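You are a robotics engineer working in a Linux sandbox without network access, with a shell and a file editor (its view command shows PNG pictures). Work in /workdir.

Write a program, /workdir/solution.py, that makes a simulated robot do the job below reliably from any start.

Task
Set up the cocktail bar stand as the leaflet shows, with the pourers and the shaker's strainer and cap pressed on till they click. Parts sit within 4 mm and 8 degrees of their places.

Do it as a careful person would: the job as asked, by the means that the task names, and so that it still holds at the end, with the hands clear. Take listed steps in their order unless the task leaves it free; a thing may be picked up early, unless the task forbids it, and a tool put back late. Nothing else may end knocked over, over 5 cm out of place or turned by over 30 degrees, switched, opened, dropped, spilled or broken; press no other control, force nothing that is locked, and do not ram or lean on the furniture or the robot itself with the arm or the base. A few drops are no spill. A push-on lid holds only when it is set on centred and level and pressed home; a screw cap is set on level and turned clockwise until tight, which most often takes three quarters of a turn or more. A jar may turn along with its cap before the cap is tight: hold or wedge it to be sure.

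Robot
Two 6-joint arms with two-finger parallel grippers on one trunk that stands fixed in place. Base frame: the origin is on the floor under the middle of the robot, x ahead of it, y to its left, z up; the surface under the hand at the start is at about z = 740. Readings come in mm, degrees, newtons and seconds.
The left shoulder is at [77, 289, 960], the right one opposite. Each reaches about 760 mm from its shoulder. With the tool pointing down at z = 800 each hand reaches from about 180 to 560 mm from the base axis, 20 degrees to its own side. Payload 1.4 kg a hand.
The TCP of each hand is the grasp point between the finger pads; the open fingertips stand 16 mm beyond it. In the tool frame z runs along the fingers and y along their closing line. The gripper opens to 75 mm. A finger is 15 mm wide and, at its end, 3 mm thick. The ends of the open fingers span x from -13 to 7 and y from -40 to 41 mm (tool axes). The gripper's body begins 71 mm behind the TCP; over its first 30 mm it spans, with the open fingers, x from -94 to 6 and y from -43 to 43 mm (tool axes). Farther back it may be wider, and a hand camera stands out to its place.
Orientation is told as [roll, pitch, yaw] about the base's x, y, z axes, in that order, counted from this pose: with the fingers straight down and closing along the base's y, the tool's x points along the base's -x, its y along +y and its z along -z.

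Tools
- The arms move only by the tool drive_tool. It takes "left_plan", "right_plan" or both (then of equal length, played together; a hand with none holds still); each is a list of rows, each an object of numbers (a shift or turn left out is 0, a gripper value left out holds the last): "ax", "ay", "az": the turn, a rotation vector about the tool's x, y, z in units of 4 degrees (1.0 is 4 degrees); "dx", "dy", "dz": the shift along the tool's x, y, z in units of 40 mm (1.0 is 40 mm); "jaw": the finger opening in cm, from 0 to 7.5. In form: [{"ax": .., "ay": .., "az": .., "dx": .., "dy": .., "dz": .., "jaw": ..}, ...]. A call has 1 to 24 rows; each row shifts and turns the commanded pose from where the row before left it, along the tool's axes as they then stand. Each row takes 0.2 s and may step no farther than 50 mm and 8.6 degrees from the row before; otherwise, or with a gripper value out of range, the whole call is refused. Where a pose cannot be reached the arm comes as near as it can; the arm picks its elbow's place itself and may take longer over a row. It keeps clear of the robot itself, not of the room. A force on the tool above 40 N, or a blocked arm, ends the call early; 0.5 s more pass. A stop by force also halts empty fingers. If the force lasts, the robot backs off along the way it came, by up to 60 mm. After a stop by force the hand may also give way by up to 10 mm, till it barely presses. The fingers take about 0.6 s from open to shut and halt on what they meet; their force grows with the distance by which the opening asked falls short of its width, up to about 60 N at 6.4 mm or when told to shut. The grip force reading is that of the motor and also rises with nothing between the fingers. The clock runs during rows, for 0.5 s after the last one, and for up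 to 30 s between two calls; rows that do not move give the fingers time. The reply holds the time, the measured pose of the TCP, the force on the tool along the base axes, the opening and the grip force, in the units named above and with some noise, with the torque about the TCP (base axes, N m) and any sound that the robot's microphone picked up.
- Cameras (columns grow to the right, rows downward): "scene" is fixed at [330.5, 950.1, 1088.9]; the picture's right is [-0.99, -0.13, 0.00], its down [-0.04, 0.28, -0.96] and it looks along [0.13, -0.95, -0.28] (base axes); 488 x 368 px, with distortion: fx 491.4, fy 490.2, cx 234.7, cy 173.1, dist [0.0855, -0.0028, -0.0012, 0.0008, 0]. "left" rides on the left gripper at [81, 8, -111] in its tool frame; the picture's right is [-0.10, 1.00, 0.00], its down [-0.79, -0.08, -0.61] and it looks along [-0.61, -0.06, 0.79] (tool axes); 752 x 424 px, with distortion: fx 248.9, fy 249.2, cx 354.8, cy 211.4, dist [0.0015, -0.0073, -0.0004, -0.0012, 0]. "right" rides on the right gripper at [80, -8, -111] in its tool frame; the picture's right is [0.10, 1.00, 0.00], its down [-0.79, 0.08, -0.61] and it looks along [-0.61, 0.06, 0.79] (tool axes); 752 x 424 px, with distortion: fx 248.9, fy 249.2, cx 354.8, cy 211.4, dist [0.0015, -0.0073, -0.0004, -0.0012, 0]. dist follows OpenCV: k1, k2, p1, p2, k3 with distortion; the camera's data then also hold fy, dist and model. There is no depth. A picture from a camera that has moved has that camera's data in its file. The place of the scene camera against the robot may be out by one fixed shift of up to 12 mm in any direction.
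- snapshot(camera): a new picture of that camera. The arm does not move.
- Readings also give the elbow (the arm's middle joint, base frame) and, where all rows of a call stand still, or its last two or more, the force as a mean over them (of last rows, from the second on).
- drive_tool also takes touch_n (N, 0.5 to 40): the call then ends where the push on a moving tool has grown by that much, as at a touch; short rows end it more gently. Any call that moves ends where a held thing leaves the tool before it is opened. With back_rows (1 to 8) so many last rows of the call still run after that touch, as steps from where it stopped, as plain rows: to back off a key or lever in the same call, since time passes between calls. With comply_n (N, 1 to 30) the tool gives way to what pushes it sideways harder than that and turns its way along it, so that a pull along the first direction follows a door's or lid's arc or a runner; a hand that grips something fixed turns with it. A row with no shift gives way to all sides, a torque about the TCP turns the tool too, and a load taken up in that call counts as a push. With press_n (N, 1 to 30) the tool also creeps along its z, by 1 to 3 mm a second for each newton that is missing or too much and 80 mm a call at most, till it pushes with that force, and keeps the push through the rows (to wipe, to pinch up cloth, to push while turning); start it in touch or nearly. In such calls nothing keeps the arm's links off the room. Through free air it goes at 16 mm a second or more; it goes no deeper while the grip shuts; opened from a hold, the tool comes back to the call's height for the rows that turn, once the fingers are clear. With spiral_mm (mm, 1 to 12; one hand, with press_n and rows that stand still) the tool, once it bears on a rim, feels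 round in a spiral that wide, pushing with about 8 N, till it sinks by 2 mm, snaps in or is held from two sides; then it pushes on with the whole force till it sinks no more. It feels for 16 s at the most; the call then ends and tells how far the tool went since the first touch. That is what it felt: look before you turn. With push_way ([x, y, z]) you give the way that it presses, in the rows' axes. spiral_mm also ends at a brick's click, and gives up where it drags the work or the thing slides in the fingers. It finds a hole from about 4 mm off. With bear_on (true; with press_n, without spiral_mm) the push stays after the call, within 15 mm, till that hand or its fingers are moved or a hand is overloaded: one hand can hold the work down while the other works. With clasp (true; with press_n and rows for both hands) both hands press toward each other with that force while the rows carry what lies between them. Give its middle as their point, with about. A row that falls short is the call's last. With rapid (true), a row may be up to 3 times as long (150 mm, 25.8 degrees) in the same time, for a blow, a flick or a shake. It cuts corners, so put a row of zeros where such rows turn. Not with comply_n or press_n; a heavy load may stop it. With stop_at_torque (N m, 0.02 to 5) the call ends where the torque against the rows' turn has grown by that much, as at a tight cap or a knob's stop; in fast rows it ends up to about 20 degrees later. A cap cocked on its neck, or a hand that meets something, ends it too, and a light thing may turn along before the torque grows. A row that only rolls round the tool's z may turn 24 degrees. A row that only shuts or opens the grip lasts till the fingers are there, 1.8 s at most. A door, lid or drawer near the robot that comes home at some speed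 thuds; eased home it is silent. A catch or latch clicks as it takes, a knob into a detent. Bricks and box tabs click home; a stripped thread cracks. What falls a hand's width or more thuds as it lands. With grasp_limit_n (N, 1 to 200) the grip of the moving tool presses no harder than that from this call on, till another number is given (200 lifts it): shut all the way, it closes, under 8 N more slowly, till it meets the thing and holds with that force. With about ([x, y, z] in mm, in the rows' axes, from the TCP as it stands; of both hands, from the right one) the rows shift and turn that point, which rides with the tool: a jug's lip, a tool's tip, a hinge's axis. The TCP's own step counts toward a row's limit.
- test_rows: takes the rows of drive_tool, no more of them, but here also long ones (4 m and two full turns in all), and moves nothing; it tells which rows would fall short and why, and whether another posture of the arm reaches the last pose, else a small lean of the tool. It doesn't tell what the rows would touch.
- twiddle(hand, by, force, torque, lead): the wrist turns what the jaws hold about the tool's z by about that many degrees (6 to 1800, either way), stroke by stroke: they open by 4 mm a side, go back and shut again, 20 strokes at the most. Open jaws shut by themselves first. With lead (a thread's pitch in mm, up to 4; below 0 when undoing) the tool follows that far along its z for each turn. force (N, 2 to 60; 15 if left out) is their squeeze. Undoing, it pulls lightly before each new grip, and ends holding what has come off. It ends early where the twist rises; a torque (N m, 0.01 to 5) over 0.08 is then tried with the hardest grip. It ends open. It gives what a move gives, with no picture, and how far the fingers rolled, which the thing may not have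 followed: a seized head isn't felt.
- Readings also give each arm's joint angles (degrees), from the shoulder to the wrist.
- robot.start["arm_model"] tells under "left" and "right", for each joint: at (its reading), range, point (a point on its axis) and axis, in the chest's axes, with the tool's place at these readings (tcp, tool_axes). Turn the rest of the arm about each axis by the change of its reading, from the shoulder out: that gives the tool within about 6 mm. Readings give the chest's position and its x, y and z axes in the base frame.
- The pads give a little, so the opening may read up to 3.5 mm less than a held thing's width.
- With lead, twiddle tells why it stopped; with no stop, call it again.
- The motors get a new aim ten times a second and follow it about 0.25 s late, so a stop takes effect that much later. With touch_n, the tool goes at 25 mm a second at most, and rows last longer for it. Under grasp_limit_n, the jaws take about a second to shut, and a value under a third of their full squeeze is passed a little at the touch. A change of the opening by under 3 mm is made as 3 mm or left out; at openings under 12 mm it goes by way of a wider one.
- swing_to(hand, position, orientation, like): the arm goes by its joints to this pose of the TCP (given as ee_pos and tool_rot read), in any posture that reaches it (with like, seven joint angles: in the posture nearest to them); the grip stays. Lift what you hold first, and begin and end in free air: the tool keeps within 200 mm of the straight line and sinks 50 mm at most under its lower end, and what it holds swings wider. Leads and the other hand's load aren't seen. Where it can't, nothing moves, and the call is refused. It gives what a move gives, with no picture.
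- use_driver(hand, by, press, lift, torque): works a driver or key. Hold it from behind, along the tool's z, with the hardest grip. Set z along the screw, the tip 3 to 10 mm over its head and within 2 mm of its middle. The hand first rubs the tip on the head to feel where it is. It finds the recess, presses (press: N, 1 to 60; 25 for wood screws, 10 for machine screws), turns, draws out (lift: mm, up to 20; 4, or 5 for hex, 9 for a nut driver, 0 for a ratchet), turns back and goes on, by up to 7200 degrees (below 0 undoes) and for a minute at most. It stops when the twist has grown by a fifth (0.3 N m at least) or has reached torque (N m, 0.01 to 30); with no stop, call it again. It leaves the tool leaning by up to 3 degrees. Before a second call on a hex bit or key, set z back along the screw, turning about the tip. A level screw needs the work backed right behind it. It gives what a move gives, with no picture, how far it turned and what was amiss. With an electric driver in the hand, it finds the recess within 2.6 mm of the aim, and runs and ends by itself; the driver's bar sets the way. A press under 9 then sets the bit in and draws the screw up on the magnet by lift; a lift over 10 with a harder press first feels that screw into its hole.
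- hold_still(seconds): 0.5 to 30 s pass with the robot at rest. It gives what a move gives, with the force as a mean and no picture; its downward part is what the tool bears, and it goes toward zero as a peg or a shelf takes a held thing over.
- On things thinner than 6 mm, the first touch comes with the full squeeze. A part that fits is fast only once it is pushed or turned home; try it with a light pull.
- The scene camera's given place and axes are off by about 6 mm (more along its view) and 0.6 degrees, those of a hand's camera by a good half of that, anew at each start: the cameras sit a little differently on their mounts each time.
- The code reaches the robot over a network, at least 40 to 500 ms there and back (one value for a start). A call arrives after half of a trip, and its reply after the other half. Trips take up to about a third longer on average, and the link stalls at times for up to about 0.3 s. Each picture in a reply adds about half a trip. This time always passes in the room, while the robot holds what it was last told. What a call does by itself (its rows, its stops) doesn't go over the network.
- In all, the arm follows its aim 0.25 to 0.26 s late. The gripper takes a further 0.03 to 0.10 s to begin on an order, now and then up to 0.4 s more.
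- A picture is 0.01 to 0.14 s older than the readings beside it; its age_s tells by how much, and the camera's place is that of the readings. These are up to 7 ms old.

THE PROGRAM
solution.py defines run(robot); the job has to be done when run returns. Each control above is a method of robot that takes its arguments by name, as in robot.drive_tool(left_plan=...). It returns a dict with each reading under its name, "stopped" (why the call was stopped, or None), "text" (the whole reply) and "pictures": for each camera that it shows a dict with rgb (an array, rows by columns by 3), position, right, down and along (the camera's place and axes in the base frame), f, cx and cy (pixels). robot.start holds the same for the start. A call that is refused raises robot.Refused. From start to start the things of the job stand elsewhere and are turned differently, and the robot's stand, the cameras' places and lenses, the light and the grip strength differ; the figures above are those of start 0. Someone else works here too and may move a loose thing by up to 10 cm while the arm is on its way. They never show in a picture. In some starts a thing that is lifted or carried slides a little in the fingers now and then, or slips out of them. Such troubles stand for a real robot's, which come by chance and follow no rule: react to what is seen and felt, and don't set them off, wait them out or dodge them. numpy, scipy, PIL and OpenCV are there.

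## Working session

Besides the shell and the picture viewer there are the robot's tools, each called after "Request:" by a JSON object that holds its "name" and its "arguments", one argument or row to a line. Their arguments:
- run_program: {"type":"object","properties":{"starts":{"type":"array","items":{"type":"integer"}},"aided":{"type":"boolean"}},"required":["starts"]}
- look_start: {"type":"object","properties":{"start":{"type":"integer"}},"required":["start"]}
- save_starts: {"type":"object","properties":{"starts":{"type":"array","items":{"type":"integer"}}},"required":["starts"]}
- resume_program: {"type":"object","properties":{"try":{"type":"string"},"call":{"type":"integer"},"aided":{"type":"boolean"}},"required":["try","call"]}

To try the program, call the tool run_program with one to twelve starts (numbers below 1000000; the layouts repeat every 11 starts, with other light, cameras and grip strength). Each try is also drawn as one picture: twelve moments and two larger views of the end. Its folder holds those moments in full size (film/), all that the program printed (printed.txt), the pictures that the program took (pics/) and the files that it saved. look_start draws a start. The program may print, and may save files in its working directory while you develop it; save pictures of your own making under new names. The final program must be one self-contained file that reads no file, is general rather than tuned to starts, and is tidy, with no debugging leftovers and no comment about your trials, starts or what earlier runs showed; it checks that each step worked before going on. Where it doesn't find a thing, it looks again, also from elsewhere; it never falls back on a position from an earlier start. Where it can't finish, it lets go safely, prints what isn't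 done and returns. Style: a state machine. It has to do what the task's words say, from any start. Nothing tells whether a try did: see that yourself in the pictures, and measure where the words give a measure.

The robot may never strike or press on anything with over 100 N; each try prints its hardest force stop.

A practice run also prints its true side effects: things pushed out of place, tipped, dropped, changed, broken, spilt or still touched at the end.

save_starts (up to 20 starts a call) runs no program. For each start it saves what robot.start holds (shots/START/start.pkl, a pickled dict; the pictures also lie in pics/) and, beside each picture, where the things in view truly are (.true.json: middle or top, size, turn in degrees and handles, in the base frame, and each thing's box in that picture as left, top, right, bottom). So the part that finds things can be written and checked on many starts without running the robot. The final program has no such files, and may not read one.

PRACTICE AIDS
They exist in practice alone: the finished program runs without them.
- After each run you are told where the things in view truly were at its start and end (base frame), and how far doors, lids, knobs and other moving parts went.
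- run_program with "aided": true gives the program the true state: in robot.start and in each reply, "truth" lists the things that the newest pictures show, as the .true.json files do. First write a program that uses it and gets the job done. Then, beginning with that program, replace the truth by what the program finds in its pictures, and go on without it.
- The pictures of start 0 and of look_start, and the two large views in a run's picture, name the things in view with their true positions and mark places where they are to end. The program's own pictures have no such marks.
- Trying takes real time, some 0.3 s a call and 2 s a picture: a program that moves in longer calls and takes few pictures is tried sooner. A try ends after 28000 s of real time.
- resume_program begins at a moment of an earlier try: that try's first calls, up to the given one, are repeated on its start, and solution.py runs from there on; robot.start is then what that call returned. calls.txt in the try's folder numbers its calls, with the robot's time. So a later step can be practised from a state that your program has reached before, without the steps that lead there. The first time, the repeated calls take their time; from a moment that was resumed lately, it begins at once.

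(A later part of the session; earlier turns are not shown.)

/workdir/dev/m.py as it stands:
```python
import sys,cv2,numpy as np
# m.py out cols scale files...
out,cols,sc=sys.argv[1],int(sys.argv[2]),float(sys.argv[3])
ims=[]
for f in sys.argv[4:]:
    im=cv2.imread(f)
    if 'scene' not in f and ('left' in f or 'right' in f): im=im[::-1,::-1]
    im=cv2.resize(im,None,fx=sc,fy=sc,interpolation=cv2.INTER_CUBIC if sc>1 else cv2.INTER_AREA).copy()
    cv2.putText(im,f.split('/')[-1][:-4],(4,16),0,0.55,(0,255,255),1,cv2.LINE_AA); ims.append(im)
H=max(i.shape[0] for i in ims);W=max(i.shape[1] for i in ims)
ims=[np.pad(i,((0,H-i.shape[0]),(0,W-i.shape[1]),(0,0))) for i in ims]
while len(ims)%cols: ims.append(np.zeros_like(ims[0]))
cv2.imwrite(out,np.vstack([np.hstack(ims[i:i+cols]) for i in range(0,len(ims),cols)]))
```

```bash
cd /workdir; cat > dev/lib1.py <<'E'
import numpy as np, cv2, time, pickle
from scipy.spatial.transform import Rotation as Rot
np.set_printoptions(precision=2, suppress=True, linewidth=170)
R0 = np.diag([-1., 1., -1.])
def rpy2R(r): return Rot.from_euler('xyz', r, degrees=True).as_matrix() @ R0
def R2rpy(R): return Rot.from_matrix(R @ R0).as_euler('xyz', degrees=True)
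UP = np.array([0, 0, 1.])
L1, L2, BEND, L3, OFF = 264., 252.26, np.radians(13.76), 74., np.array([44., 0, 166.3])
def base(side): return np.array([60., 300. if side == 'left' else -300., 960.])
def canon(side, q):
    s = -1 if side == 'left' else 1
    return np.radians([s * q[0], q[1], q[3], q[4], -s * (q[5] - 90), s * q[6]])
def fk(side, t):
    rad = np.array([np.cos(t[0]), np.sin(t[0]), 0]); tan = np.cross(UP, rad)
    way = lambda a: np.sin(a) * rad + np.cos(a) * UP
    P = t[1] + t[2] + t[3]; d = way(P); n = way(P - np.pi / 2)
    W = base(side) + 20 * rad + L1 * way(t[1]) + L2 * way(t[1] + t[2] - BEND) + L3 * d
    z = np.cos(t[4]) * d + np.sin(t[4]) * tan; y0 = np.cos(t[4]) * tan - np.sin(t[4]) * d
    y = np.cos(t[5]) * y0 + np.sin(t[5]) * n
    R = np.array([np.cross(y, z), y, z]).T
    return W + R @ OFF, R
def ik(side, p, R):
    W = p - R @ OFF - base(side); az = np.arctan2(W[1], W[0])
    rad = np.array([np.cos(az), np.sin(az), 0]); tan = np.cross(UP, rad)
    z = R[:, 2]; a6 = np.arcsin(z @ tan); P = np.arctan2(z @ rad, z[2]) % (2 * np.pi)
    r = W @ rad - 20 - L3 * np.sin(P); h = W[2] - L3 * np.cos(P)
    c = (r * r + h * h - L1 * L1 - L2 * L2) / (2 * L1 * L2)
    if abs(c) > 1: return None
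    e = np.arccos(c); q2 = np.arctan2(r, h) - np.arctan2(L2 * np.sin(e), L1 + L2 * c)
    d = np.sin(P) * rad + np.cos(P) * UP; n = -np.cos(P) * rad + np.sin(P) * UP
    y0 = np.cos(a6) * tan - np.sin(a6) * d
    return np.array([az, q2, e + BEND, P - q2 - e - BEND, a6, np.arctan2(R[:, 1] @ n, R[:, 1] @ y0)])
LO = np.radians([-148, -88, 2, -88, -88, -118]); HI = np.radians([148, 118, 175, 88, 88, 118])
def ok(t, m=3): return t is not None and np.all(t > LO + np.radians(m)) and np.all(t < HI - np.radians(m))
LOG = []
class Arm:
    def __init__(s, robot, side):
        s.robot, s.side = robot, side
        s.take(robot.start)
        s.cp, s.cR = s.p.copy(), s.R.copy()
    def take(s, r):
        s.r = r
        s.p = np.array(r[s.side + '_ee_pos'], float); s.R = rpy2R(r[s.side + '_tool_rot']); s.q = canon(s.side, r[s.side + '_joint angles'])
        s.F = np.array(r[s.side + '_contact_force']); s.w = r[s.side + '_width']
    def play(s, poses, jaw=None, **kw):
        rows = []; qs = []
        for p, R in poses:
            d = s.cR.T @ (p - s.cp) / 40; a = Rot.from_matrix(s.cR.T @ R).as_rotvec(degrees=True) / 4
            rows.append({k: float(v) for k, v in zip(('dx', 'dy', 'dz', 'ax', 'ay', 'az'), [*d, *a])})
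            if jaw is not None: rows[-1]['jaw'] = jaw / 10
            s.cp, s.cR = np.array(p, float), R; qs.append(ik(s.side, s.cp, R))
        t = time.time()
        while rows:
            r = s.robot.drive_tool(**{s.side + '_plan': rows[:24]}, **kw); rows = rows[24:]
            if r['stopped']: print('STOP', r['stopped']); break
        s.take(r); s.cq = qs[-1]
        LOG.append(dict(kind='move', side=s.side, cmd=qs, kw=kw, wall=time.time() - t, r=r))
        return r
    def go(s, p, R, jaw=None, step=45, hold=0, **kw):
        p = np.array(p, float); rv = Rot.from_matrix(s.cR.T @ R).as_rotvec()
        if not ok(ik(s.side, p, R)): print('unreachable', p, R2rpy(R)); return None
        n = int(max(1, np.ceil(np.linalg.norm(p - s.cp) / step), np.ceil(np.degrees(np.linalg.norm(rv)) / 8)))
        return s.play([(s.cp + (p - s.cp) * k / n, s.cR @ Rot.from_rotvec(rv * k / n).as_matrix()) for k in list(range(1, n + 1)) + [n] * hold], jaw, **kw)
    def goq(s, qs, **kw): return s.play([fk(s.side, q) for q in qs], **kw)
    def snap(s, cam=None, tag=''):
        r = s.robot.snapshot(camera=cam or s.side)
        LOG.append(dict(kind='snap', side=s.side, cam=cam or s.side, q=s.q, p=s.p, R=s.R, w=s.w, cq=getattr(s, 'cq', None), r=r, tag=tag))
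        return r
def save(): pickle.dump(LOG, open('log.pkl', 'wb'))
E
cat > dev/e2.py <<'E'
def run(robot):
    rng = np.random.default_rng(0)
    for side in ('left', 'right'):
        A = Arm(robot, side)
        print('fk check', fk(side, A.q)[0] - A.p, np.degrees(ik(side, A.p, A.R) - A.q))
        sg = 1 if side == 'left' else -1
        for P, rp in (([450, 200 * sg, 930], [0, -10, -10 * sg]), ([560, 60 * sg, 950], [0, -35, -25 * sg])):
            A.go(P, rpy2R(rp), hold=2); q0 = A.cq.copy()
            print('pose', np.degrees(q0), 'err', np.degrees(A.q - q0))
            for v in list(np.arange(0, 2.6, .5)) + list(np.arange(2, -2.6, -.5)) + list(np.arange(-2, 0.1, .5)):
                A.goq([q0 + np.radians(v)])
                print('%5.1f' % v, np.degrees(A.q - q0), A.F, A.r[side + '_wrist_torque'])
            for amp in (2, 3):
              for rep in range(2):
                n = 14
                A.goq([q0 + np.radians(amp * (1 - k / n) * (1, 1, -1, -1)[k % 4]) * np.array([1, -1, 1, 1, 1, 1]) * (1 - 2 * rep) * .6 for k in range(n + 1)])
                print('dither', amp, np.degrees(A.q - q0), A.p - P)
        A.go([300, 300 * sg, 960], rpy2R([0, 0, 0]))
    save()
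E
cat dev/lib1.py dev/e2.py > solution.py
```

```text
(no output)
```

Request:
{"name": "run_program", "arguments": {
  "starts": [4]
}}

```text
start 4: the program ran to its end; ended at 140 s after 106 calls; force stops 0; side effects: none; picture: runs/006_start4/film.png
truly, at the start (base frame, mm): orange bitters bottle middle [427.0, 520.0, 787.0], turned -104.0 degrees; green bitters bottle middle [507.0, 527.0, 787.0], turned 113.0 degrees; red bitters bottle middle [405.0, 371.0, 787.0], turned 85.0 degrees; olive pick middle [462.0, -247.0, 789.0], turned -93.0 degrees; olive pick middle [460.0, -291.0, 789.0], turned -93.0 degrees; olive pick middle [523.0, -98.0, 789.0], turned -93.0 degrees; olive pick middle [519.0, -143.0, 789.0], turned -93.0 degrees; steel stirrer middle [519.0, -205.0, 819.0], turned -93.0 degrees; wooden muddler middle [514.0, -272.0, 815.0], turned -93.0 degrees; olive jar middle [325.0, 481.0, 774.0], turned -80.0 degrees; steel jigger middle [536.0, 354.0, 765.0], turned 171.0 degrees; shaker tin middle [204.0, -236.0, 790.0], turned 161.0 degrees; brass pourer middle [606.0, 120.0, 750.0], turned 52.0 degrees; brass pourer middle [308.0, 95.0, 750.0], turned -106.0 degrees; brass pourer middle [385.0, -39.0, 750.0], turned 66.0 degrees; shaker strainer middle [600.0, -115.0, 762.0], turned -104.0 degrees
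truly, at the end (base frame, mm): orange bitters bottle middle [427.0, 520.0, 787.0], turned -104.0 degrees; green bitters bottle middle [507.0, 527.0, 787.0], turned 113.0 degrees; red bitters bottle middle [405.0, 371.0, 787.0], turned 85.0 degrees; olive pick middle [462.0, -247.0, 789.0], turned -93.0 degrees; olive pick middle [460.0, -291.0, 789.0], turned -93.0 degrees; olive pick middle [523.0, -98.0, 789.0], turned -93.0 degrees; olive pick middle [519.0, -143.0, 789.0], turned -93.0 degrees; steel stirrer middle [519.0, -205.0, 819.0], turned -93.0 degrees; wooden muddler middle [514.0, -272.0, 815.0], turned -93.0 degrees; olive jar middle [325.0, 481.0, 774.0], turned -80.0 degrees; steel jigger middle [536.0, 354.0, 765.0], turned 171.0 degrees; shaker tin middle [204.0, -236.0, 790.0], turned 161.0 degrees; brass pourer middle [606.0, 120.0, 750.0], turned 52.0 degrees; brass pourer middle [308.0, 95.0, 750.0], turned -106.0 degrees; brass pourer middle [385.0, -39.0, 750.0], turned 66.0 degrees; shaker strainer middle [600.0, -115.0, 762.0], turned -104.0 degrees
, -0.01, -0.02]
 -1.0 [-1.23 -0.89 -1.28 -1.76 -1.57 -1.27] [0.1 0.  0.3] [0.0, -0.06, 0.02]
 -0.5 [-0.73 -0.89 -0.48 -1.56 -1.17 -1.07] [ 0.7 -0.3  1.1] [-0.05, -0.02, 0.02]
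  0.0 [-0.43 -0.79 -0.48 -0.76 -0.67 -0.47] [-0.5 -1.1  0.8] [0.02, -0.07, 0.01]
dither 2 [-0.03  0.11 -0.08  0.14  0.03 -0.07] [0.2 0.  0.1]
dither 2 [-0.03  0.11  0.02  0.04  0.03 -0.07] [-0.7 -0.7 -1.3]
dither 3 [-0.03  0.21  0.92 -0.56  0.23 -0.07] [-1.9 -0.4 -5.3]
dither 3 [-0.23  0.21  0.22  0.04  0.23 -0.27] [-1.2 -1.6 -2.7]
pose [25.72 43.4  55.75 45.85 -0.41  0.59] err [-0.32 -1.2   0.95  0.45  0.01  0.21]
  0.0 [-0.32 -1.2   0.95  0.25 -0.09  0.21] [-1.8 -0.8 -0.7] [-0.02, 0.03, -0.01]
  0.5 [ 0.08 -1.1   0.95  0.25  0.01  0.21] [-0.1 -0.9  1. ] [-0.04, -0.01, 0.03]
  1.0 [ 0.58 -0.7   1.25  0.35  0.21  0.61] [-0.1 -1.5  1. ] [-0.1, -0.03, 0.04]
  1.5 [ 0.98 -0.4   2.65  0.35  1.01  1.01] [ 0.8 -0.8  1.5] [-0.04, -0.04, -0.04]
  2.0 [ 1.48 -0.1   2.75  0.35  1.51  1.41] [0.5 0.  0.9] [-0.02, -0.05, 0.0]
  2.5 [1.98 0.5  2.95 1.05 2.01 2.01] [-0.7 -0.1  0.9] [-0.05, -0.08, -0.01]
  2.0 [1.88 0.6  3.05 1.35 2.01 2.11] [-2.3 -1.4  0.2] [0.01, -0.01, 0.0]
  1.5 [1.58 0.5  2.85 1.25 1.91 1.91] [-4.  -2.  -1.2] [0.04, 0.02, -0.01]
  1.0 [1.38 0.5  2.75 1.25 1.71 1.71] [-3.7 -1.3 -1.9] [0.04, 0.0, 0.01]
  0.5 [0.88 0.4  2.55 0.65 1.11 1.11] [-2.1 -1.5 -1.1] [0.06, 0.07, 0.0]
  0.0 [0.38 0.4  1.15 0.35 0.71 0.61] [-1.7 -1.3 -0.6] [0.05, 0.12, 0.0]
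 -0.5 [-0.22  0.4   1.05  0.05  0.41  0.01] [ 0.   0.  -1.1] [0.01, 0.06, 0.0]
 -1.0 [-1.02  0.3   0.45 -0.85  0.01 -0.79] [ 1.3  1.3 -0.6] [0.02, 0.05, -0.04]
 -1.5 [-1.32  0.3  -1.25 -0.85 -0.59 -1.19] [ 1.6  0.4 -0.7] [0.03, 0.02, 0.01]
 -2.0 [-1.72 -0.3  -1.15 -1.35 -1.39 -1.39] [ 1.9  1.2 -1.1] [0.01, 0.05, -0.01]
 -2.5 [-2.42 -0.5  -1.55 -1.65 -1.49 -2.09] [ 1.7  1.2 -0.4] [0.03, 0.08, -0.01]
 -2.0 [-2.12 -0.8  -1.55 -2.05 -1.59 -2.09] [5.6 1.4 0.9] [0.02, 0.02, 0.03]
 -1.5 [-2.02 -0.8  -1.55 -2.05 -1.49 -1.79] [1.9 1.  0.4] [-0.03, -0.02, 0.0]
 -1.0 [-1.42 -0.8  -1.25 -1.85 -1.39 -1.39] [0.5 0.2 0.5] [-0.07, -0.05, 0.01]
 -0.5 [-0.92 -0.7  -0.55 -1.35 -1.19 -0.89] [2.4 0.3 0.5] [-0.03, -0.07, -0.02]
  0.0 [-0.42 -0.7   0.15 -0.85 -0.79 -0.49] [-0.9 -1.1 -0.5] [-0.02, -0.04, -0.02]
dither 2 [-0.02 -0.7   0.75 -0.25  0.01  0.01] [-1.1 -1.1  2.2]
dither 2 [-0.12 -0.1   0.25 -0.05  0.01  0.01] [ 0.  -1.1 -0.6]
dither 3 [-0.02  0.   -0.35  0.25  0.11 -0.09] [ 0.2 -0.2  1.4]
dither 3 [-0.12  0.4   0.25 -0.15  0.21 -0.19] [-0.2 -1.1 -4.9]
```

```bash
cd /workdir; head -56 runs/006_start4/printed.txt; python3 -c "
import pickle,numpy as np
L=pickle.load(open('runs/006_start4/log.pkl','rb'));print(np.round([l['wall'] for l in L],2)); print(np.diff([l['r']['clock'] for l in L]).round(1))"
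```

```text
fk check [-0.16 -0.1   0.15] [ 0.02  0.04 -0.01 -0.03 -0.    0.02]
pose [-14.23  30.09  76.88  63.06   0.73  -4.17] err [ 0.13 -0.99  1.02  0.34 -0.73  0.37]
  0.0 [ 0.13 -0.99  1.02  0.34 -0.73  0.37] [-4.1  1.2 -0.7] [0.0, 0.02, -0.01]
  0.5 [ 0.43 -0.59  1.02  0.34 -0.33  0.47] [-2.5  0.4 -1.2] [-0.02, -0.01, 0.02]
  1.0 [0.83 0.11 1.02 0.74 0.07 0.77] [-3.8 -0.3 -0.4] [-0.05, -0.03, 0.0]
  1.5 [1.23 0.41 1.02 1.14 0.67 1.07] [-1.3 -0.6  0.5] [-0.08, -0.05, 0.03]
  2.0 [1.63 0.71 1.72 1.34 1.07 1.47] [-0.2 -0.4  0.7] [-0.04, -0.01, 0.03]
  2.5 [2.23 1.41 1.92 1.94 1.77 1.97] [0.1 0.4 1.8] [-0.03, -0.03, 0.03]
  2.0 [2.03 1.41 1.92 2.14 1.77 1.97] [-0.1  0.5  0.3] [-0.05, 0.05, -0.02]
  1.5 [1.93 1.41 1.92 2.04 1.67 1.97] [-2.1  0.4 -1. ] [0.0, 0.03, -0.06]
  1.0 [1.43 1.41 1.72 1.64 1.57 1.67] [-2.2  0.4 -1.1] [0.02, 0.03, -0.05]
  0.5 [0.93 1.31 0.82 1.34 1.17 1.27] [-1.5  0.9 -0.9] [0.04, 0.03, 0.0]
  0.0 [0.43 1.31 0.42 0.94 0.57 0.77] [ 0.   0.  -1.2] [0.05, 0.01, -0.01]
 -0.5 [-0.37  1.11  0.32  0.44  0.37 -0.03] [-0.3 -1.  -1.4] [0.12, -0.02, -0.01]
 -1.0 [-0.57  0.81 -0.68  0.14 -0.23 -0.33] [ 0.6  0.3 -1.8] [0.04, 0.03, -0.02]
 -1.5 [-1.27  0.21 -0.88 -0.66 -0.63 -1.03] [ 0.   0.6 -0.9] [0.04, 0.03, -0.03]
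 -2.0 [-1.57 -0.09 -1.68 -0.96 -1.43 -1.43] [ 0.3  0.3 -1.7] [0.07, 0.02, 0.01]
 -2.5 [-2.37 -0.79 -2.08 -1.66 -1.63 -2.23] [ 1.2  0.6 -0.7] [0.06, -0.01, 0.0]
 -2.0 [-2.17 -0.99 -1.98 -2.06 -1.73 -2.13] [ 3.5 -1.2  1.3] [0.01, 0.03, 0.04]
 -1.5 [-1.77 -0.99 -1.98 -2.06 -1.73 -1.93] [ 3.6 -1.4  0.4] [-0.03, 0.0, 0.02]
 -1.0 [-1.37 -0.99 -1.58 -1.66 -1.53 -1.63] [ 2.5 -0.8  0.9] [-0.1, 0.0, -0.02]
 -0.5 [-0.77 -0.89 -0.98 -1.06 -1.33 -0.93] [ 1.9 -1.   1.3] [-0.06, -0.01, 0.01]
  0.0 [-0.27 -0.89 -0.28 -0.66 -0.83 -0.53] [ 0.  -0.4  0.2] [-0.04, 0.03, 0.01]
dither 2 [-0.07 -0.49  0.02  0.14  0.27 -0.03] [-0.5  0.3  3.3]
dither 2 [ 0.03 -0.19  0.12  0.04  0.07 -0.03] [-0.5  0.5  1.3]
dither 3 [ 0.03  0.01  0.22 -0.26 -0.03  0.07] [ 0.2  0.3 -0.9]
dither 3 [ 0.03  0.01 -0.28  0.24 -0.03 -0.03] [0.2 0.5 1.3]
pose [-25.72  43.4   55.75  45.85   0.41  -0.59] err [ 0.12 -1.4   1.15  0.95  0.19 -0.31]
  0.0 [ 0.12 -1.4   1.15  0.85  0.19 -0.21] [-4.6  1.8 -1.2] [0.03, 0.01, 0.07]
  0.5 [ 0.42 -1.3   1.15  0.55  0.29 -0.01] [-2.1  2.5  0.4] [-0.03, 0.07, 0.04]
  1.0 [ 0.72 -0.4   1.15  0.55  0.39  0.59] [-1.8  0.1  1.6] [-0.04, 0.03, 0.04]
  1.5 [1.22 0.2  1.15 0.85 0.89 0.99] [-0.3  0.3 -0.3] [-0.07, 0.0, 0.02]
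  2.0 [1.82 0.7  1.25 1.55 0.99 1.39] [-1.1 -0.4  1.5] [-0.05, -0.01, 0.01]
  2.5 [2.12 1.1  2.25 1.85 1.69 2.09] [-0.1  0.5  0.4] [-0.07, -0.02, -0.03]
  2.0 [2.02 1.1  2.25 1.85 1.79 2.09] [-4.1  1.4 -0.8] [-0.04, -0.02, -0.01]
  1.5 [1.82 1.1  2.25 1.95 1.69 1.89] [-1.3  1.4 -0.3] [0.04, 0.03, 0.02]
  1.0 [1.22 1.1  0.85 1.95 1.59 1.49] [-3.5  0.7 -1.3] [0.07, -0.02, 0.01]
  0.5 [0.72 1.   0.85 1.15 1.39 0.99] [ 1.3 -1.2  0.8] [0.07, 0.02, -0.01]
  0.0 [0.12 1.   0.85 0.85 0.99 0.49] [-1.   0.9 -2. ] [0.03, -0.01, -0.03]
 -0.5 [-0.18  1.   -0.25  0.65  0.29 -0.01] [-1.1  1.2 -1.8] [0.09, -0.01, 0.0]
 -1.0 [-0.68  0.9  -0.25 -0.15 -0.11 -0.71] [ 0.4 -0.1 -1.3] [0.05, 0.02, 0.01]
 -1.5 [-1.08  0.4  -0.85 -0.45 -0.71 -0.81] [ 0.8  0.7 -0.9] [0.05, 0.01, -0.01]
 -2.0 [-1.78  0.   -1.55 -0.65 -1.21 -1.61] [ 1.3 -1.1 -1.3] [0.1, 0.04, 0.01]
 -2.5 [-1.98 -1.   -1.55 -1.75 -1.91 -1.81] [ 2.1 -1.5  0.1] [0.03, 0.01, 0.0]
 -2.0 [-1.78 -1.   -1.55 -1.85 -2.01 -1.81] [ 1.8 -1.1 -0.3] [-0.01, -0.02, 0.02]
 -1.5 [-1.68 -1.   -1.45 -1.85 -1.91 -1.71] [ 2.7 -1.1  1. ] [-0.07, 0.01, 0.0]
 -1.0 [-1.08 -1.   -1.45 -1.75 -1.81 -1.41] [ 2.9 -1.5 -0.2] [-0.07, -0.03, 0.04]
 -0.5 [-0.88 -0.9  -0.95 -1.35 -1.31 -0.91] [ 2.8 -0.9  1.9] [-0.05, 0.02, -0.01]
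  0.0 [-0.28 -0.9  -0.35 -0.65 -0.71 -0.71] [-1.3  1.   0.3] [-0.09, 0.01, 0.02]
dither 2 [ 0.02 -0.4  -0.15  0.15 -0.01  0.09] [-0.1  0.5  4.1]
dither 2 [ 0.22 -0.3   0.65  0.05 -0.01 -0.01] [-1.2  3.1 -0.9]
dither 3 [ 0.12  0.1  -0.05 -0.05 -0.01  0.19] [ 0.9  1.1 -0.9]
dither 3 [ 0.02  0.2   0.35 -0.25  0.09 -0.01] [-0.4  1.  -3.7]
fk check [ 0.25 -0.21  0.14] [ 0.05 -0.05  0.09 -0.03 -0.05  0.05]
pose [14.23 30.09 76.88 63.06 -0.73  4.17] err [ 0.17 -1.09  0.92  0.04  0.63 -0.27]
  0.0 [ 0.17 -1.09  0.82  0.04  0.63 -0.27] [-3.4 -1.3 -0.9] [0.01, 0.0, 0.03]
[0.85 0.38 0.4  0.4  0.41 0.58 0.4  0.41 0.42 0.41 0.41 0.4  0.52 0.37
 0.38 0.37 0.42 0.41 0.59 0.62 0.42 0.45 1.76 1.82 1.57 1.82 0.84 0.62
 0.44 0.43 0.44 0.44 0.45 0.45 0.63 0.51 0.45 0.47 0.44 0.67 0.43 0.63
 0.42 0.47 0.42 0.43 0.42 0.57 1.73 1.77 1.99 1.83 1.27 1.15 0.42 0.62
 0.46 0.46 0.5  0.46 0.45 0.45 0.63 0.52 0.47 0.45 0.47 0.43 0.46 0.62
 0.46 0.44 0.44 0.41 0.43 1.84 2.02 1.89 2.02 0.93 0.57 0.44 0.43 0.43
 0.42 0.42 0.44 0.61 0.45 0.43 0.43 0.44 0.53 0.48 0.62 0.47 0.42 0.51
 0.4  0.42 0.51 1.93 1.8  2.07 1.83 1.27]
[0.8 0.8 0.8 0.8 0.8 0.9 0.8 0.8 0.8 0.8 0.8 0.8 0.8 0.9 0.8 0.9 0.9 0.8
 0.8 0.8 0.9 3.6 3.7 3.6 3.6 1.8 0.8 0.8 0.8 0.8 0.8 0.8 0.9 0.8 0.9 0.8
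 0.8 0.8 0.8 0.8 1.  0.8 0.9 0.8 0.8 0.8 0.8 3.6 3.6 3.6 3.7 2.2 2.2 0.8
 0.8 0.8 0.8 0.8 0.9 0.8 0.8 0.8 0.9 0.8 0.8 0.8 0.8 0.8 0.9 0.8 0.8 0.8
 0.8 0.8 3.6 3.7 3.6 3.6 1.8 0.8 0.8 0.8 0.8 0.8 0.8 0.9 0.9 0.8 0.8 0.8
 0.8 1.  0.9 0.9 1.  0.8 1.  0.8 0.8 1.  3.6 3.6 3.9 3.6 2.2]
```

```bash
cd /workdir; cat > dev/e3.py <<'E'
def run(robot):
    rng = np.random.default_rng(1)
    st = np.array([480, 160, 770.])
    for side in ('left', 'right'):
        A = Arm(robot, side); n = 0
        A.snap(tag='first')
        b = base(side); home = A.cp.copy(), A.cR.copy()
        cands = []
        while len(cands) < 26:
            yaw = rng.uniform(-70, 70) + (-20 if side == 'left' else 40); lean = rng.uniform(-12, 40); roll = rng.uniform(-18, 18)
            R = Rot.from_euler('z', yaw, degrees=True).as_matrix() @ rpy2R([roll, -lean, 0])
            dist = rng.uniform(260, 380)
            look = R @ np.array([-np.sin(np.radians(15)), 0, np.cos(np.radians(15))])
            cam = st + [rng.uniform(-20, 20), rng.uniform(-60, 60), 0] - dist * look
            p = cam - R @ [80, 0, -111]
            t = ik(side, p, R)
            if not ok(t, 6) or p[2] < (885 if side == 'left' else 930) or cam[2] < 940: continue
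            if side == 'left' and p[1] < 40: continue
            cands.append(t)
        while cands:
            i = int(np.argmin([np.abs(t - ik(side, A.cp, A.cR)).sum() for t in cands])); t = cands.pop(i)
            t0 = ik(side, A.cp, A.cR); n = int(np.ceil(np.degrees(np.abs(t - t0).sum()) / 6))
            A.goq([t0 + (t - t0) * min(k / n, 1) for k in range(1, n + 2)])
            A.snap(tag='stand')
        t = ik(side, [280, 480, 980] if side == 'left' else home[0], rpy2R([0, 0, 20]) if side == 'left' else home[1])
        t0 = ik(side, A.cp, A.cR); n = int(np.ceil(np.degrees(np.abs(t - t0).sum()) / 6))
        A.goq([t0 + (t - t0) * min(k / n, 1) for k in range(1, n + 2)])
    save()
E
cat dev/lib1.py dev/e3.py > solution.py
```

```text
(no output)
```

Request:
{"name": "run_program", "arguments": {
  "starts": [4],
  "aided": true
}}

```text
start 4: the program ran to its end; ended at 172 s after 110 calls; force stops 0; side effects: none; picture: runs/007_start4/film.png
truly, at the start (base frame, mm): orange bitters bottle middle [427.0, 520.0, 787.0], turned -104.0 degrees; green bitters bottle middle [507.0, 527.0, 787.0], turned 113.0 degrees; red bitters bottle middle [405.0, 371.0, 787.0], turned 85.0 degrees; olive pick middle [462.0, -247.0, 789.0], turned -93.0 degrees; olive pick middle [460.0, -291.0, 789.0], turned -93.0 degrees; olive pick middle [523.0, -98.0, 789.0], turned -93.0 degrees; olive pick middle [519.0, -143.0, 789.0], turned -93.0 degrees; steel stirrer middle [519.0, -205.0, 819.0], turned -93.0 degrees; wooden muddler middle [514.0, -272.0, 815.0], turned -93.0 degrees; olive jar middle [325.0, 481.0, 774.0], turned -80.0 degrees; steel jigger middle [536.0, 354.0, 765.0], turned 171.0 degrees; shaker tin middle [204.0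, -236.0, 790.0], turned 161.0 degrees; brass pourer middle [606.0, 120.0, 750.0], turned 52.0 degrees; brass pourer middle [308.0, 95.0, 750.0], turned -106.0 degrees; brass pourer middle [385.0, -39.0, 750.0], turned 66.0 degrees; shaker strainer middle [600.0, -115.0, 762.0], turned -104.0 degrees
truly, at the end (base frame, mm): orange bitters bottle middle [427.0, 520.0, 787.0], turned -104.0 degrees; green bitters bottle middle [507.0, 527.0, 787.0], turned 113.0 degrees; red bitters bottle middle [405.0, 371.0, 787.0], turned 85.0 degrees; olive pick middle [462.0, -247.0, 789.0], turned -93.0 degrees; olive pick middle [460.0, -291.0, 789.0], turned -93.0 degrees; olive pick middle [523.0, -98.0, 789.0], turned -93.0 degrees; olive pick middle [519.0, -143.0, 789.0], turned -93.0 degrees; steel stirrer middle [519.0, -205.0, 819.0], turned -93.0 degrees; wooden muddler middle [514.0, -272.0, 815.0], turned -93.0 degrees; olive jar middle [325.0, 481.0, 774.0], turned -80.0 degrees; steel jigger middle [536.0, 354.0, 765.0], turned 171.0 degrees; shaker tin middle [204.0, -236.0, 790.0], turned 161.0 degrees; brass pourer middle [606.0, 120.0, 750.0], turned 52.0 degrees; brass pourer middle [308.0, 95.0, 750.0], turned -106.0 degrees; brass pourer middle [385.0, -39.0, 750.0], turned 66.0 degrees; shaker strainer middle [600.0, -115.0, 762.0], turned -104.0 degrees
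```

```bash
cd /workdir; ls runs/007_start4/pics | head -12; python3 dev/m.py v/a.png 4 0.65 $(ls runs/007_start4/pics/*left.png | sed -n 3,14p) $(ls runs/007_start4/pics/*right.png | sed -n 3,14p); python3 -c "
import pickle
L=pickle.load(open('runs/007_start4/log.pkl','rb'))
s=[l for l in L if l['kind']=='snap'][3]; print(s['r'].keys()); print(s['r']['truth'][:2]); print([t['name'] for t in s['r']['truth']]); print(L[1]['r'].keys())"
```

```text
000_left.json
000_left.png
000_right.json
000_right.png
000_scene.json
000_scene.png
001_left.json
001_left.png
003_left.json
003_left.png
006_left.json
006_left.png
dict_keys(['stopped', 'text', 'taken', 'truth', 'pictures'])
[{'name': 'orange bitters bottle', 'centre': [427.0, 520.0, 787.0], 'size': [40.0, 40.0, 95.0], 'yaw': -104.0, 'tilt': 0, 'foot_top_z': [740.0, 835.0]}, {'name': 'green bitters bottle', 'centre': [507.0, 527.0, 787.0], 'size': [40.0, 40.0, 95.0], 'yaw': 113.0, 'tilt': 0, 'foot_top_z': [740.0, 835.0]}]
['orange bitters bottle', 'green bitters bottle', 'red bitters bottle', 'olive pick', 'olive pick', 'olive pick', 'olive pick', 'steel stirrer', 'wooden muddler', 'olive jar', 'steel jigger', 'shaker tin', 'brass pourer', 'brass pourer', 'brass pourer', 'shaker strainer']
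dict_keys(['stopped', 'text', 'clock', 'left_ee_pos', 'left_tool_rot', 'left_contact_force', 'left_wrist_torque', 'left_width', 'left_gripper_force', 'left_joint angles', 'left_elbow', 'right_ee_pos', 'right_tool_rot', 'right_contact_force', 'right_wrist_torque', 'right_width', 'right_gripper_force', 'right_joint angles', 'right_elbow', "left joints allow a turn about the tool's z of", 'chest position', 'chest axes', 'truth', 'pictures'])
```

View /workdir/v/a.png

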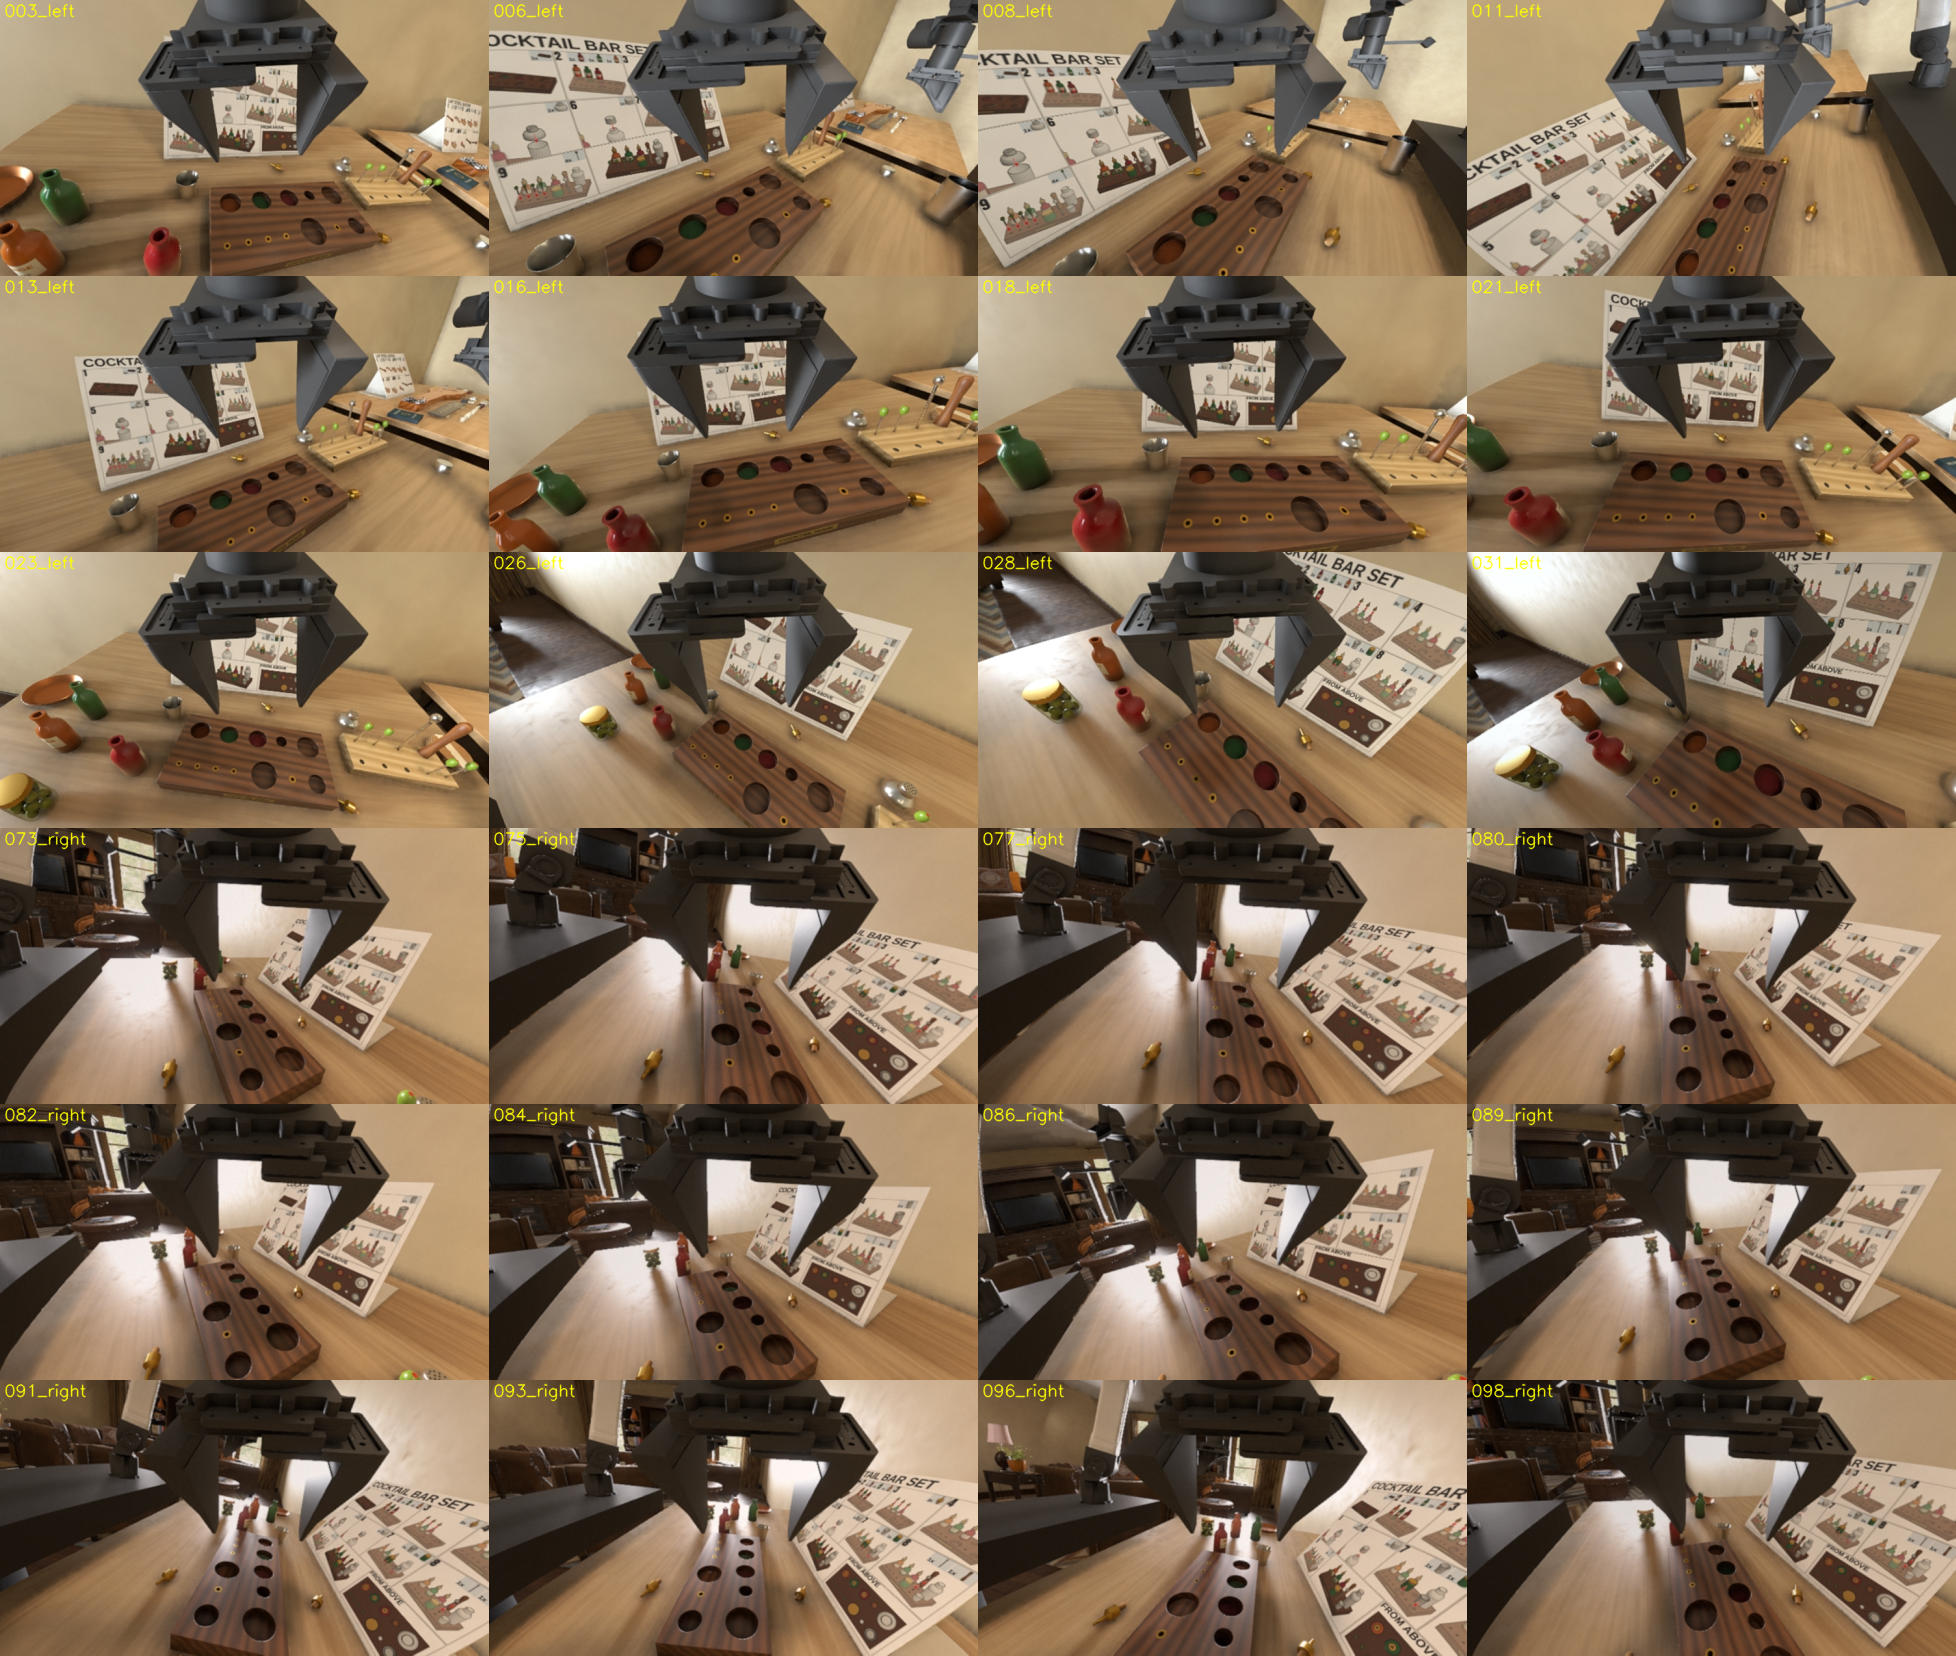

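```bash
cd /workdir; cat > dev/du.py <<'E'
import sys; sys.path.insert(0,'/workdir/dev')
from lib1 import *
def snaps(run):
    L=pickle.load(open(f'/workdir/runs/{run}/log.pkl','rb'))
    S=[l for l in L if l['kind']=='snap']
    for s in S:
        s['pic']=c=s['r']['pictures'][s['cam']]
        s['Rc']=Rot.from_matrix(np.array([c['right'],c['down'],c['along']]).T).as_matrix(); s['pc']=np.array(c['position'],float)
    return S
def proj(c,R,p,X):
    Y=(X-p)@R; z=np.maximum(Y[...,2],1); x=Y[...,0]/z; y=Y[...,1]/z; r2=np.minimum(x*x+y*y,4); k1,k2,p1,p2,k3=c['dist']
    g=1+k1*r2+k2*r2*r2
    return np.stack([c['f']*(x*g+2*p1*x*y+p2*(r2+2*x*x))+c['cx'],c['fy']*(y*g+p1*(r2+2*y*y)+2*p2*x*y)+c['cy']],-1)
def rays(c,u):
    K=np.array([[c['f'],0,c['cx']],[0,c['fy'],c['cy']],[0,0,1]])
    v=cv2.undistortPointsIter(np.asarray(u,float).reshape(-1,1,2),K,np.array(c['dist'],float),None,None,(3,30,1e-9)).reshape(-1,2)
    return np.c_[v,np.ones(len(v))]
def samp(im,u):
    sh=u.shape[:-1]; u=u.reshape(sh[0],-1,2).astype(np.float32)
    return cv2.remap(im,u[...,0],u[...,1],cv2.INTER_CUBIC).reshape(*sh,-1)
def ortho(c,R,p,z,x0,x1,y0,y1,k):
    X,Y=np.meshgrid(np.arange(x1,x0,-1/k),np.arange(y1,y0,-1/k),indexing='ij')
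    return samp(c['rgb'],proj(c,R,p,np.stack([X,Y,X*0+z],-1)))
def show(name,im): cv2.imwrite(f'/workdir/v/{name}.png',np.ascontiguousarray(np.clip(im,0,255).astype(np.uint8)[...,::-1]))
def grid(ims,cols):
    H=max(i.shape[0] for i in ims);W=max(i.shape[1] for i in ims)
    ims=[np.pad(i,((0,H-i.shape[0]),(0,W-i.shape[1]),(0,0))) for i in ims]
    while len(ims)%cols: ims.append(np.zeros_like(ims[0]))
    return np.vstack([np.hstack(ims[i:i+cols]) for i in range(0,len(ims),cols)])
E
cat > dev/ba.py <<'E'
# feature bundle adjustment: free camera poses, weak tie to the readings
from du import *
from scipy.optimize import least_squares
from scipy.sparse import lil_matrix
import itertools
S=snaps(sys.argv[1])
sift=cv2.SIFT_create(contrastThreshold=0.015,enable_precise_upscale=True)
masks={}
for side in('left','right'):
    st=np.array([s['pic']['rgb'].astype(np.float32).mean(2) for s in S if s['cam']==side])
    m=(np.percentile(st,70,axis=0)<95).astype(np.uint8); m[:165]=0; m[:,:150]=0; m[:,600:]=0
    masks[side]=1-cv2.dilate(m,np.ones((15,15)))
show('b',np.hstack([masks['left'],masks['right']])[...,None].repeat(3,2)*255)
for s in S:
    g=cv2.cvtColor(s['pic']['rgb'],cv2.COLOR_RGB2GRAY)
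    k,d=sift.detectAndCompute(g,masks[s['cam']]); s['u']=np.array([a.pt for a in k]); s['d']=np.sqrt(d/d.sum(1,keepdims=True)); s['v']=rays(s['pic'],s['u'])
print([len(s['u']) for s in S])
par={}
def find(a):
    while par.setdefault(a,a)!=a: a=par[a]
    return a
bf=cv2.BFMatcher()
for i,j in itertools.combinations(range(len(S)),2):
    a,b=S[i],S[j]
    if a['Rc'][:,2]@b['Rc'][:,2]<.7: continue
    M=[m for m,n in bf.knnMatch(a['d'],b['d'],k=2) if m.distance<.72*n.distance]
    if len(M)<20: continue
    I=np.array([[m.queryIdx,m.trainIdx] for m in M])
    E,inl=cv2.findEssentialMat(a['v'][I[:,0],:2],b['v'][I[:,1],:2],np.eye(3),cv2.RANSAC,.999,.7/249)
    if inl is None or inl.sum()<18: continue
    for x,y in I[inl.ravel()>0]: par[find((i,x))]=find((j,y))
T={}
for a in list(par): T.setdefault(find(a),[]).append(a)
T=[t for t in T.values() if len(t)>=4 and len({a[0] for a in t})==len(t)]
print(len(T),'tracks')
R=np.array([s['Rc'] for s in S]);P=np.array([s['pc'] for s in S]);R0_,P0=R.copy(),P.copy()
ci=np.array([a[0] for t in T for a in t]);pi=np.array([k for k,t in enumerate(T) for a in t]);V=np.array([S[a[0]]['v'][a[1]] for t in T for a in t])
def tri():
    d=np.einsum('nij,nj->ni',R[ci],V);d/=np.linalg.norm(d,axis=1,keepdims=True)
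    A=np.eye(3)-d[:,:,None]*d[:,None];AA=np.zeros((len(T),3,3));bb=np.zeros((len(T),3))
    np.add.at(AA,pi,A);np.add.at(bb,pi,np.einsum('nij,nj->ni',A,P[ci]))
    return np.linalg.solve(AA+1e-6*np.eye(3),bb[...,None])[...,0]
X=tri()
def skew(v): 
    o=np.zeros(v.shape[:-1]+(3,3));o[...,0,1]=-v[...,2];o[...,0,2]=v[...,1];o[...,1,2]=-v[...,0];return o-np.swapaxes(o,-1,-2)
import scipy.sparse as sp, scipy.sparse.linalg as spl
for it in range(60):
    Y=np.einsum('nji,nj->ni',R[ci],X[pi]-P[ci]);z=np.maximum(Y[:,2],50);e=249*(Y[:,:2]/z[:,None]-V[:,:2])
    sc=max(.4,8*.8**it);w=(Y[:,2]>80)/(1+(e**2).sum(1)/sc**2)
    D=np.zeros((len(e),2,3));D[:,0,0]=D[:,1,1]=249/z;D[:,:,2]=-249*Y[:,:2]/z[:,None]**2
    JX=D@np.swapaxes(R[ci],1,2);J=np.concatenate([D@skew(Y),-JX,JX],2)*np.sqrt(w)[:,None,None]/.3
    cols=np.concatenate([6*ci[:,None]+np.arange(6),6*len(S)+3*pi[:,None]+np.arange(3)],1)
    A=sp.csr_matrix((J.ravel(),(np.repeat(np.arange(2*len(e)),9),np.repeat(cols,2,0).ravel())),shape=(2*len(e),6*len(S)+3*len(T)))
    pr=np.r_[np.tile([1/.05**2]*3+[1/8.**2]*3,len(S)),np.full(3*len(T),1e-4)]
    dv=np.r_[np.c_[Rot.from_matrix(np.swapaxes(R0_,1,2)@R).as_rotvec(),P-P0].ravel(),np.zeros(3*len(T))]
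    d=spl.spsolve((A.T@A+sp.diags(pr)).tocsc(),-A.T@(e*np.sqrt(w)[:,None]/.3).ravel()-pr*dv)
    dc=d[:6*len(S)].reshape(-1,6);R=R@Rot.from_rotvec(dc[:,:3]).as_matrix();P=P+dc[:,3:];X=X+d[6*len(S):].reshape(-1,3)
    if it in(5,10,15): X=tri()
    if it%10==9: print(it,np.median(np.linalg.norm(e,axis=1)),(w>.3).mean())
for i,s in enumerate(S): print(i,s['cam'],((ci==i)&(w>.3)).sum(),Rot.from_matrix(R[i]@R0_[i].T).as_rotvec(degrees=True),P[i]-P0[i])
pickle.dump((R,P,X,np.bincount(ci,w>.3,len(S))),open(f'/workdir/dev/ba_{sys.argv[1]}.pkl','wb'))
show('a',grid([ortho(S[i]['pic'],R[i],P[i],765,380,600,-30,350,2) for i in (0,5,7,9,12,15,18,22,30,35,40,45)],3))
E
cd dev; time python3 ba.py 007_start4
```

```text
[888, 1231, 1680, 1501, 1520, 1523, 1158, 954, 1060, 1070, 1140, 1463, 1368, 1057, 994, 1100, 1464, 1107, 1289, 1475, 1486, 1511, 1620, 1615, 1522, 1271, 1404, 1270, 1334, 1476, 1536, 1297, 1346, 1364, 1484, 1302, 1627, 1622, 1690, 1654, 1468, 1196, 1164, 1289, 1497, 1148, 1376, 1093, 1293, 1147, 1360, 1240, 1353, 1418]
2013 tracks
9 0.31196361754019397 0.9440190124108794
19 0.26688687194952715 0.7636651703195141
29 0.2518751496635447 0.7752178505413256
39 0.24927154470484325 0.7759440190124108
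49 0.24847938067391467 0.7762740955901769
59 0.2483666214348703 0.7768022181146026
0 left 85 [-0.23 -0.61 -1.88] [-2.88 -0.45  2.36]
1 left 144 [ 0.61 -1.01 -1.74] [-5.28 -0.85  0.43]
2 left 377 [ 0.62 -1.43 -1.41] [-2.09  2.74  2.14]
3 left 394 [ 0.5  -1.47 -1.65] [-1.27 -1.22  2.13]
4 left 392 [ 0.64 -1.11 -1.52] [-1.25 -1.05  1.72]
5 left 224 [ 1.2  -1.26 -1.33] [-2.71  2.81  1.11]
6 left 150 [ 0.85 -0.44 -1.79] [-4.85  1.66  3.42]
7 left 113 [ 1.02 -0.76 -1.69] [-5.63  0.41  3.7 ]
8 left 174 [ 0.86 -1.07 -1.6 ] [-4.91  4.41  1.32]
9 left 134 [ 0.61 -0.61 -1.75] [-4.83  3.86  1.28]
10 left 164 [ 0.48 -0.3  -2.13] [-9.38  1.77  2.38]
11 left 213 [ 0.45 -0.47 -1.96] [-10.33  -0.25   4.18]
12 left 175 [ 0.13  0.05 -1.69] [-8.7   2.52  5.84]
13 left 82 [ 0.46 -0.03 -1.69] [-7.07  4.19  5.84]
14 left 159 [ 1.06  0.43 -1.62] [-6.01  5.09  4.12]
15 left 186 [ 1.42  0.52 -1.41] [-4.96  5.09  4.16]
16 left 227 [ 0.87  0.58 -1.85] [-8.7   0.33  4.57]
17 left 146 [ 1.29 -0.18 -1.49] [-6.8   4.3   2.45]
18 left 190 [ 1.41 -0.21 -1.48] [-2.55  4.57  3.98]
19 left 179 [ 1.04 -1.45 -1.3 ] [-2.13 -1.67 -0.4 ]
20 left 348 [ 0.91 -1.57 -0.97] [-1.47 -1.16  4.19]
21 left 364 [ 0.37 -1.57 -1.6 ] [-1.23 -5.27  2.64]
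22 left 346 [ 0.22 -1.83 -1.37] [-2.43  0.17  1.35]
23 left 276 [-0.08 -2.07 -1.51] [-1.23 -6.35  2.62]
24 left 70 [-0.37 -1.14 -1.77] [-1.13 -2.31  4.88]
25 left 89 [-0.11 -0.31 -1.84] [-0.45 -3.01  2.98]
26 left 192 [ 0.16 -0.38 -2.14] [-1.11 -2.72  4.94]
27 right 66 [ 1.2   0.34 -0.99] [13.21 15.39 -0.75]
28 right 246 [-1.73  1.37 -0.32] [ 4.23 -0.45 -1.26]
29 right 343 [-1.97  1.44 -0.45] [ 3.87 -2.57 -1.93]
30 right 332 [-1.99  1.58 -0.14] [ 1.99  0.15 -2.18]
31 right 288 [-1.52  1.59 -0.05] [ 1.75  1.97 -0.75]
32 right 280 [-1.58  1.58 -0.16] [ 2.4   1.16 -0.34]
33 right 268 [-1.71  1.62 -0.13] [ 2.25  1.3  -0.25]
34 right 286 [-1.72  1.77 -0.07] [1.75 1.4  0.53]
35 right 235 [-1.44  1.94 -0.16] [ 0.74  2.88 -0.12]
36 right 260 [-1.62  1.79 -0.64] [ 0.33  0.14 -0.93]
37 right 248 [-1.48  1.77 -0.25] [-1.5   3.36 -0.25]
38 right 118 [-1.9   1.86 -0.6 ] [-2.25 -2.25 -1.77]
39 right 281 [-2.1   1.57 -0.38] [ 2.8  -2.45 -3.76]
40 right 308 [-2.23  0.99 -0.46] [ 4.62 -2.59 -6.15]
41 right 192 [-2.07  1.07 -0.33] [ 2.9   0.71 -4.07]
42 right 207 [-2.09  0.84 -0.48] [ 7.19 -3.52 -5.67]
43 right 214 [-2.14  0.82 -0.27] [ 7.75 -6.18 -7.15]
44 right 194 [-2.17  0.45 -0.46] [ 9.7  -6.92 -7.77]
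45 right 198 [-1.97  1.13 -0.46] [ 4.11 -0.87 -3.98]
46 right 208 [-1.85  1.16 -0.35] [ 4.95 -2.37 -5.21]
47 right 204 [-1.93  1.2  -0.49] [ 6.39 -3.52 -4.07]
48 right 219 [-2.23  0.88 -0.24] [ 7.13 -5.78 -5.94]
49 right 204 [-2.13  0.77 -0.07] [ 6.25 -3.26 -5.09]
50 right 202 [-2.07  1.44 -0.14] [ 4.16 -1.17 -3.37]
51 right 197 [-1.69  1.43 -0.23] [ 2.92  0.45 -1.56]
52 right 196 [-2.02  1.53 -0.45] [ 4.34 -2.3  -1.57]
53 right 180 [-2.15  1.3  -0.17] [ 8.03 -4.57 -4.54]
real	1m13.661s
user	1m19.462s
sys	0m2.770s
```

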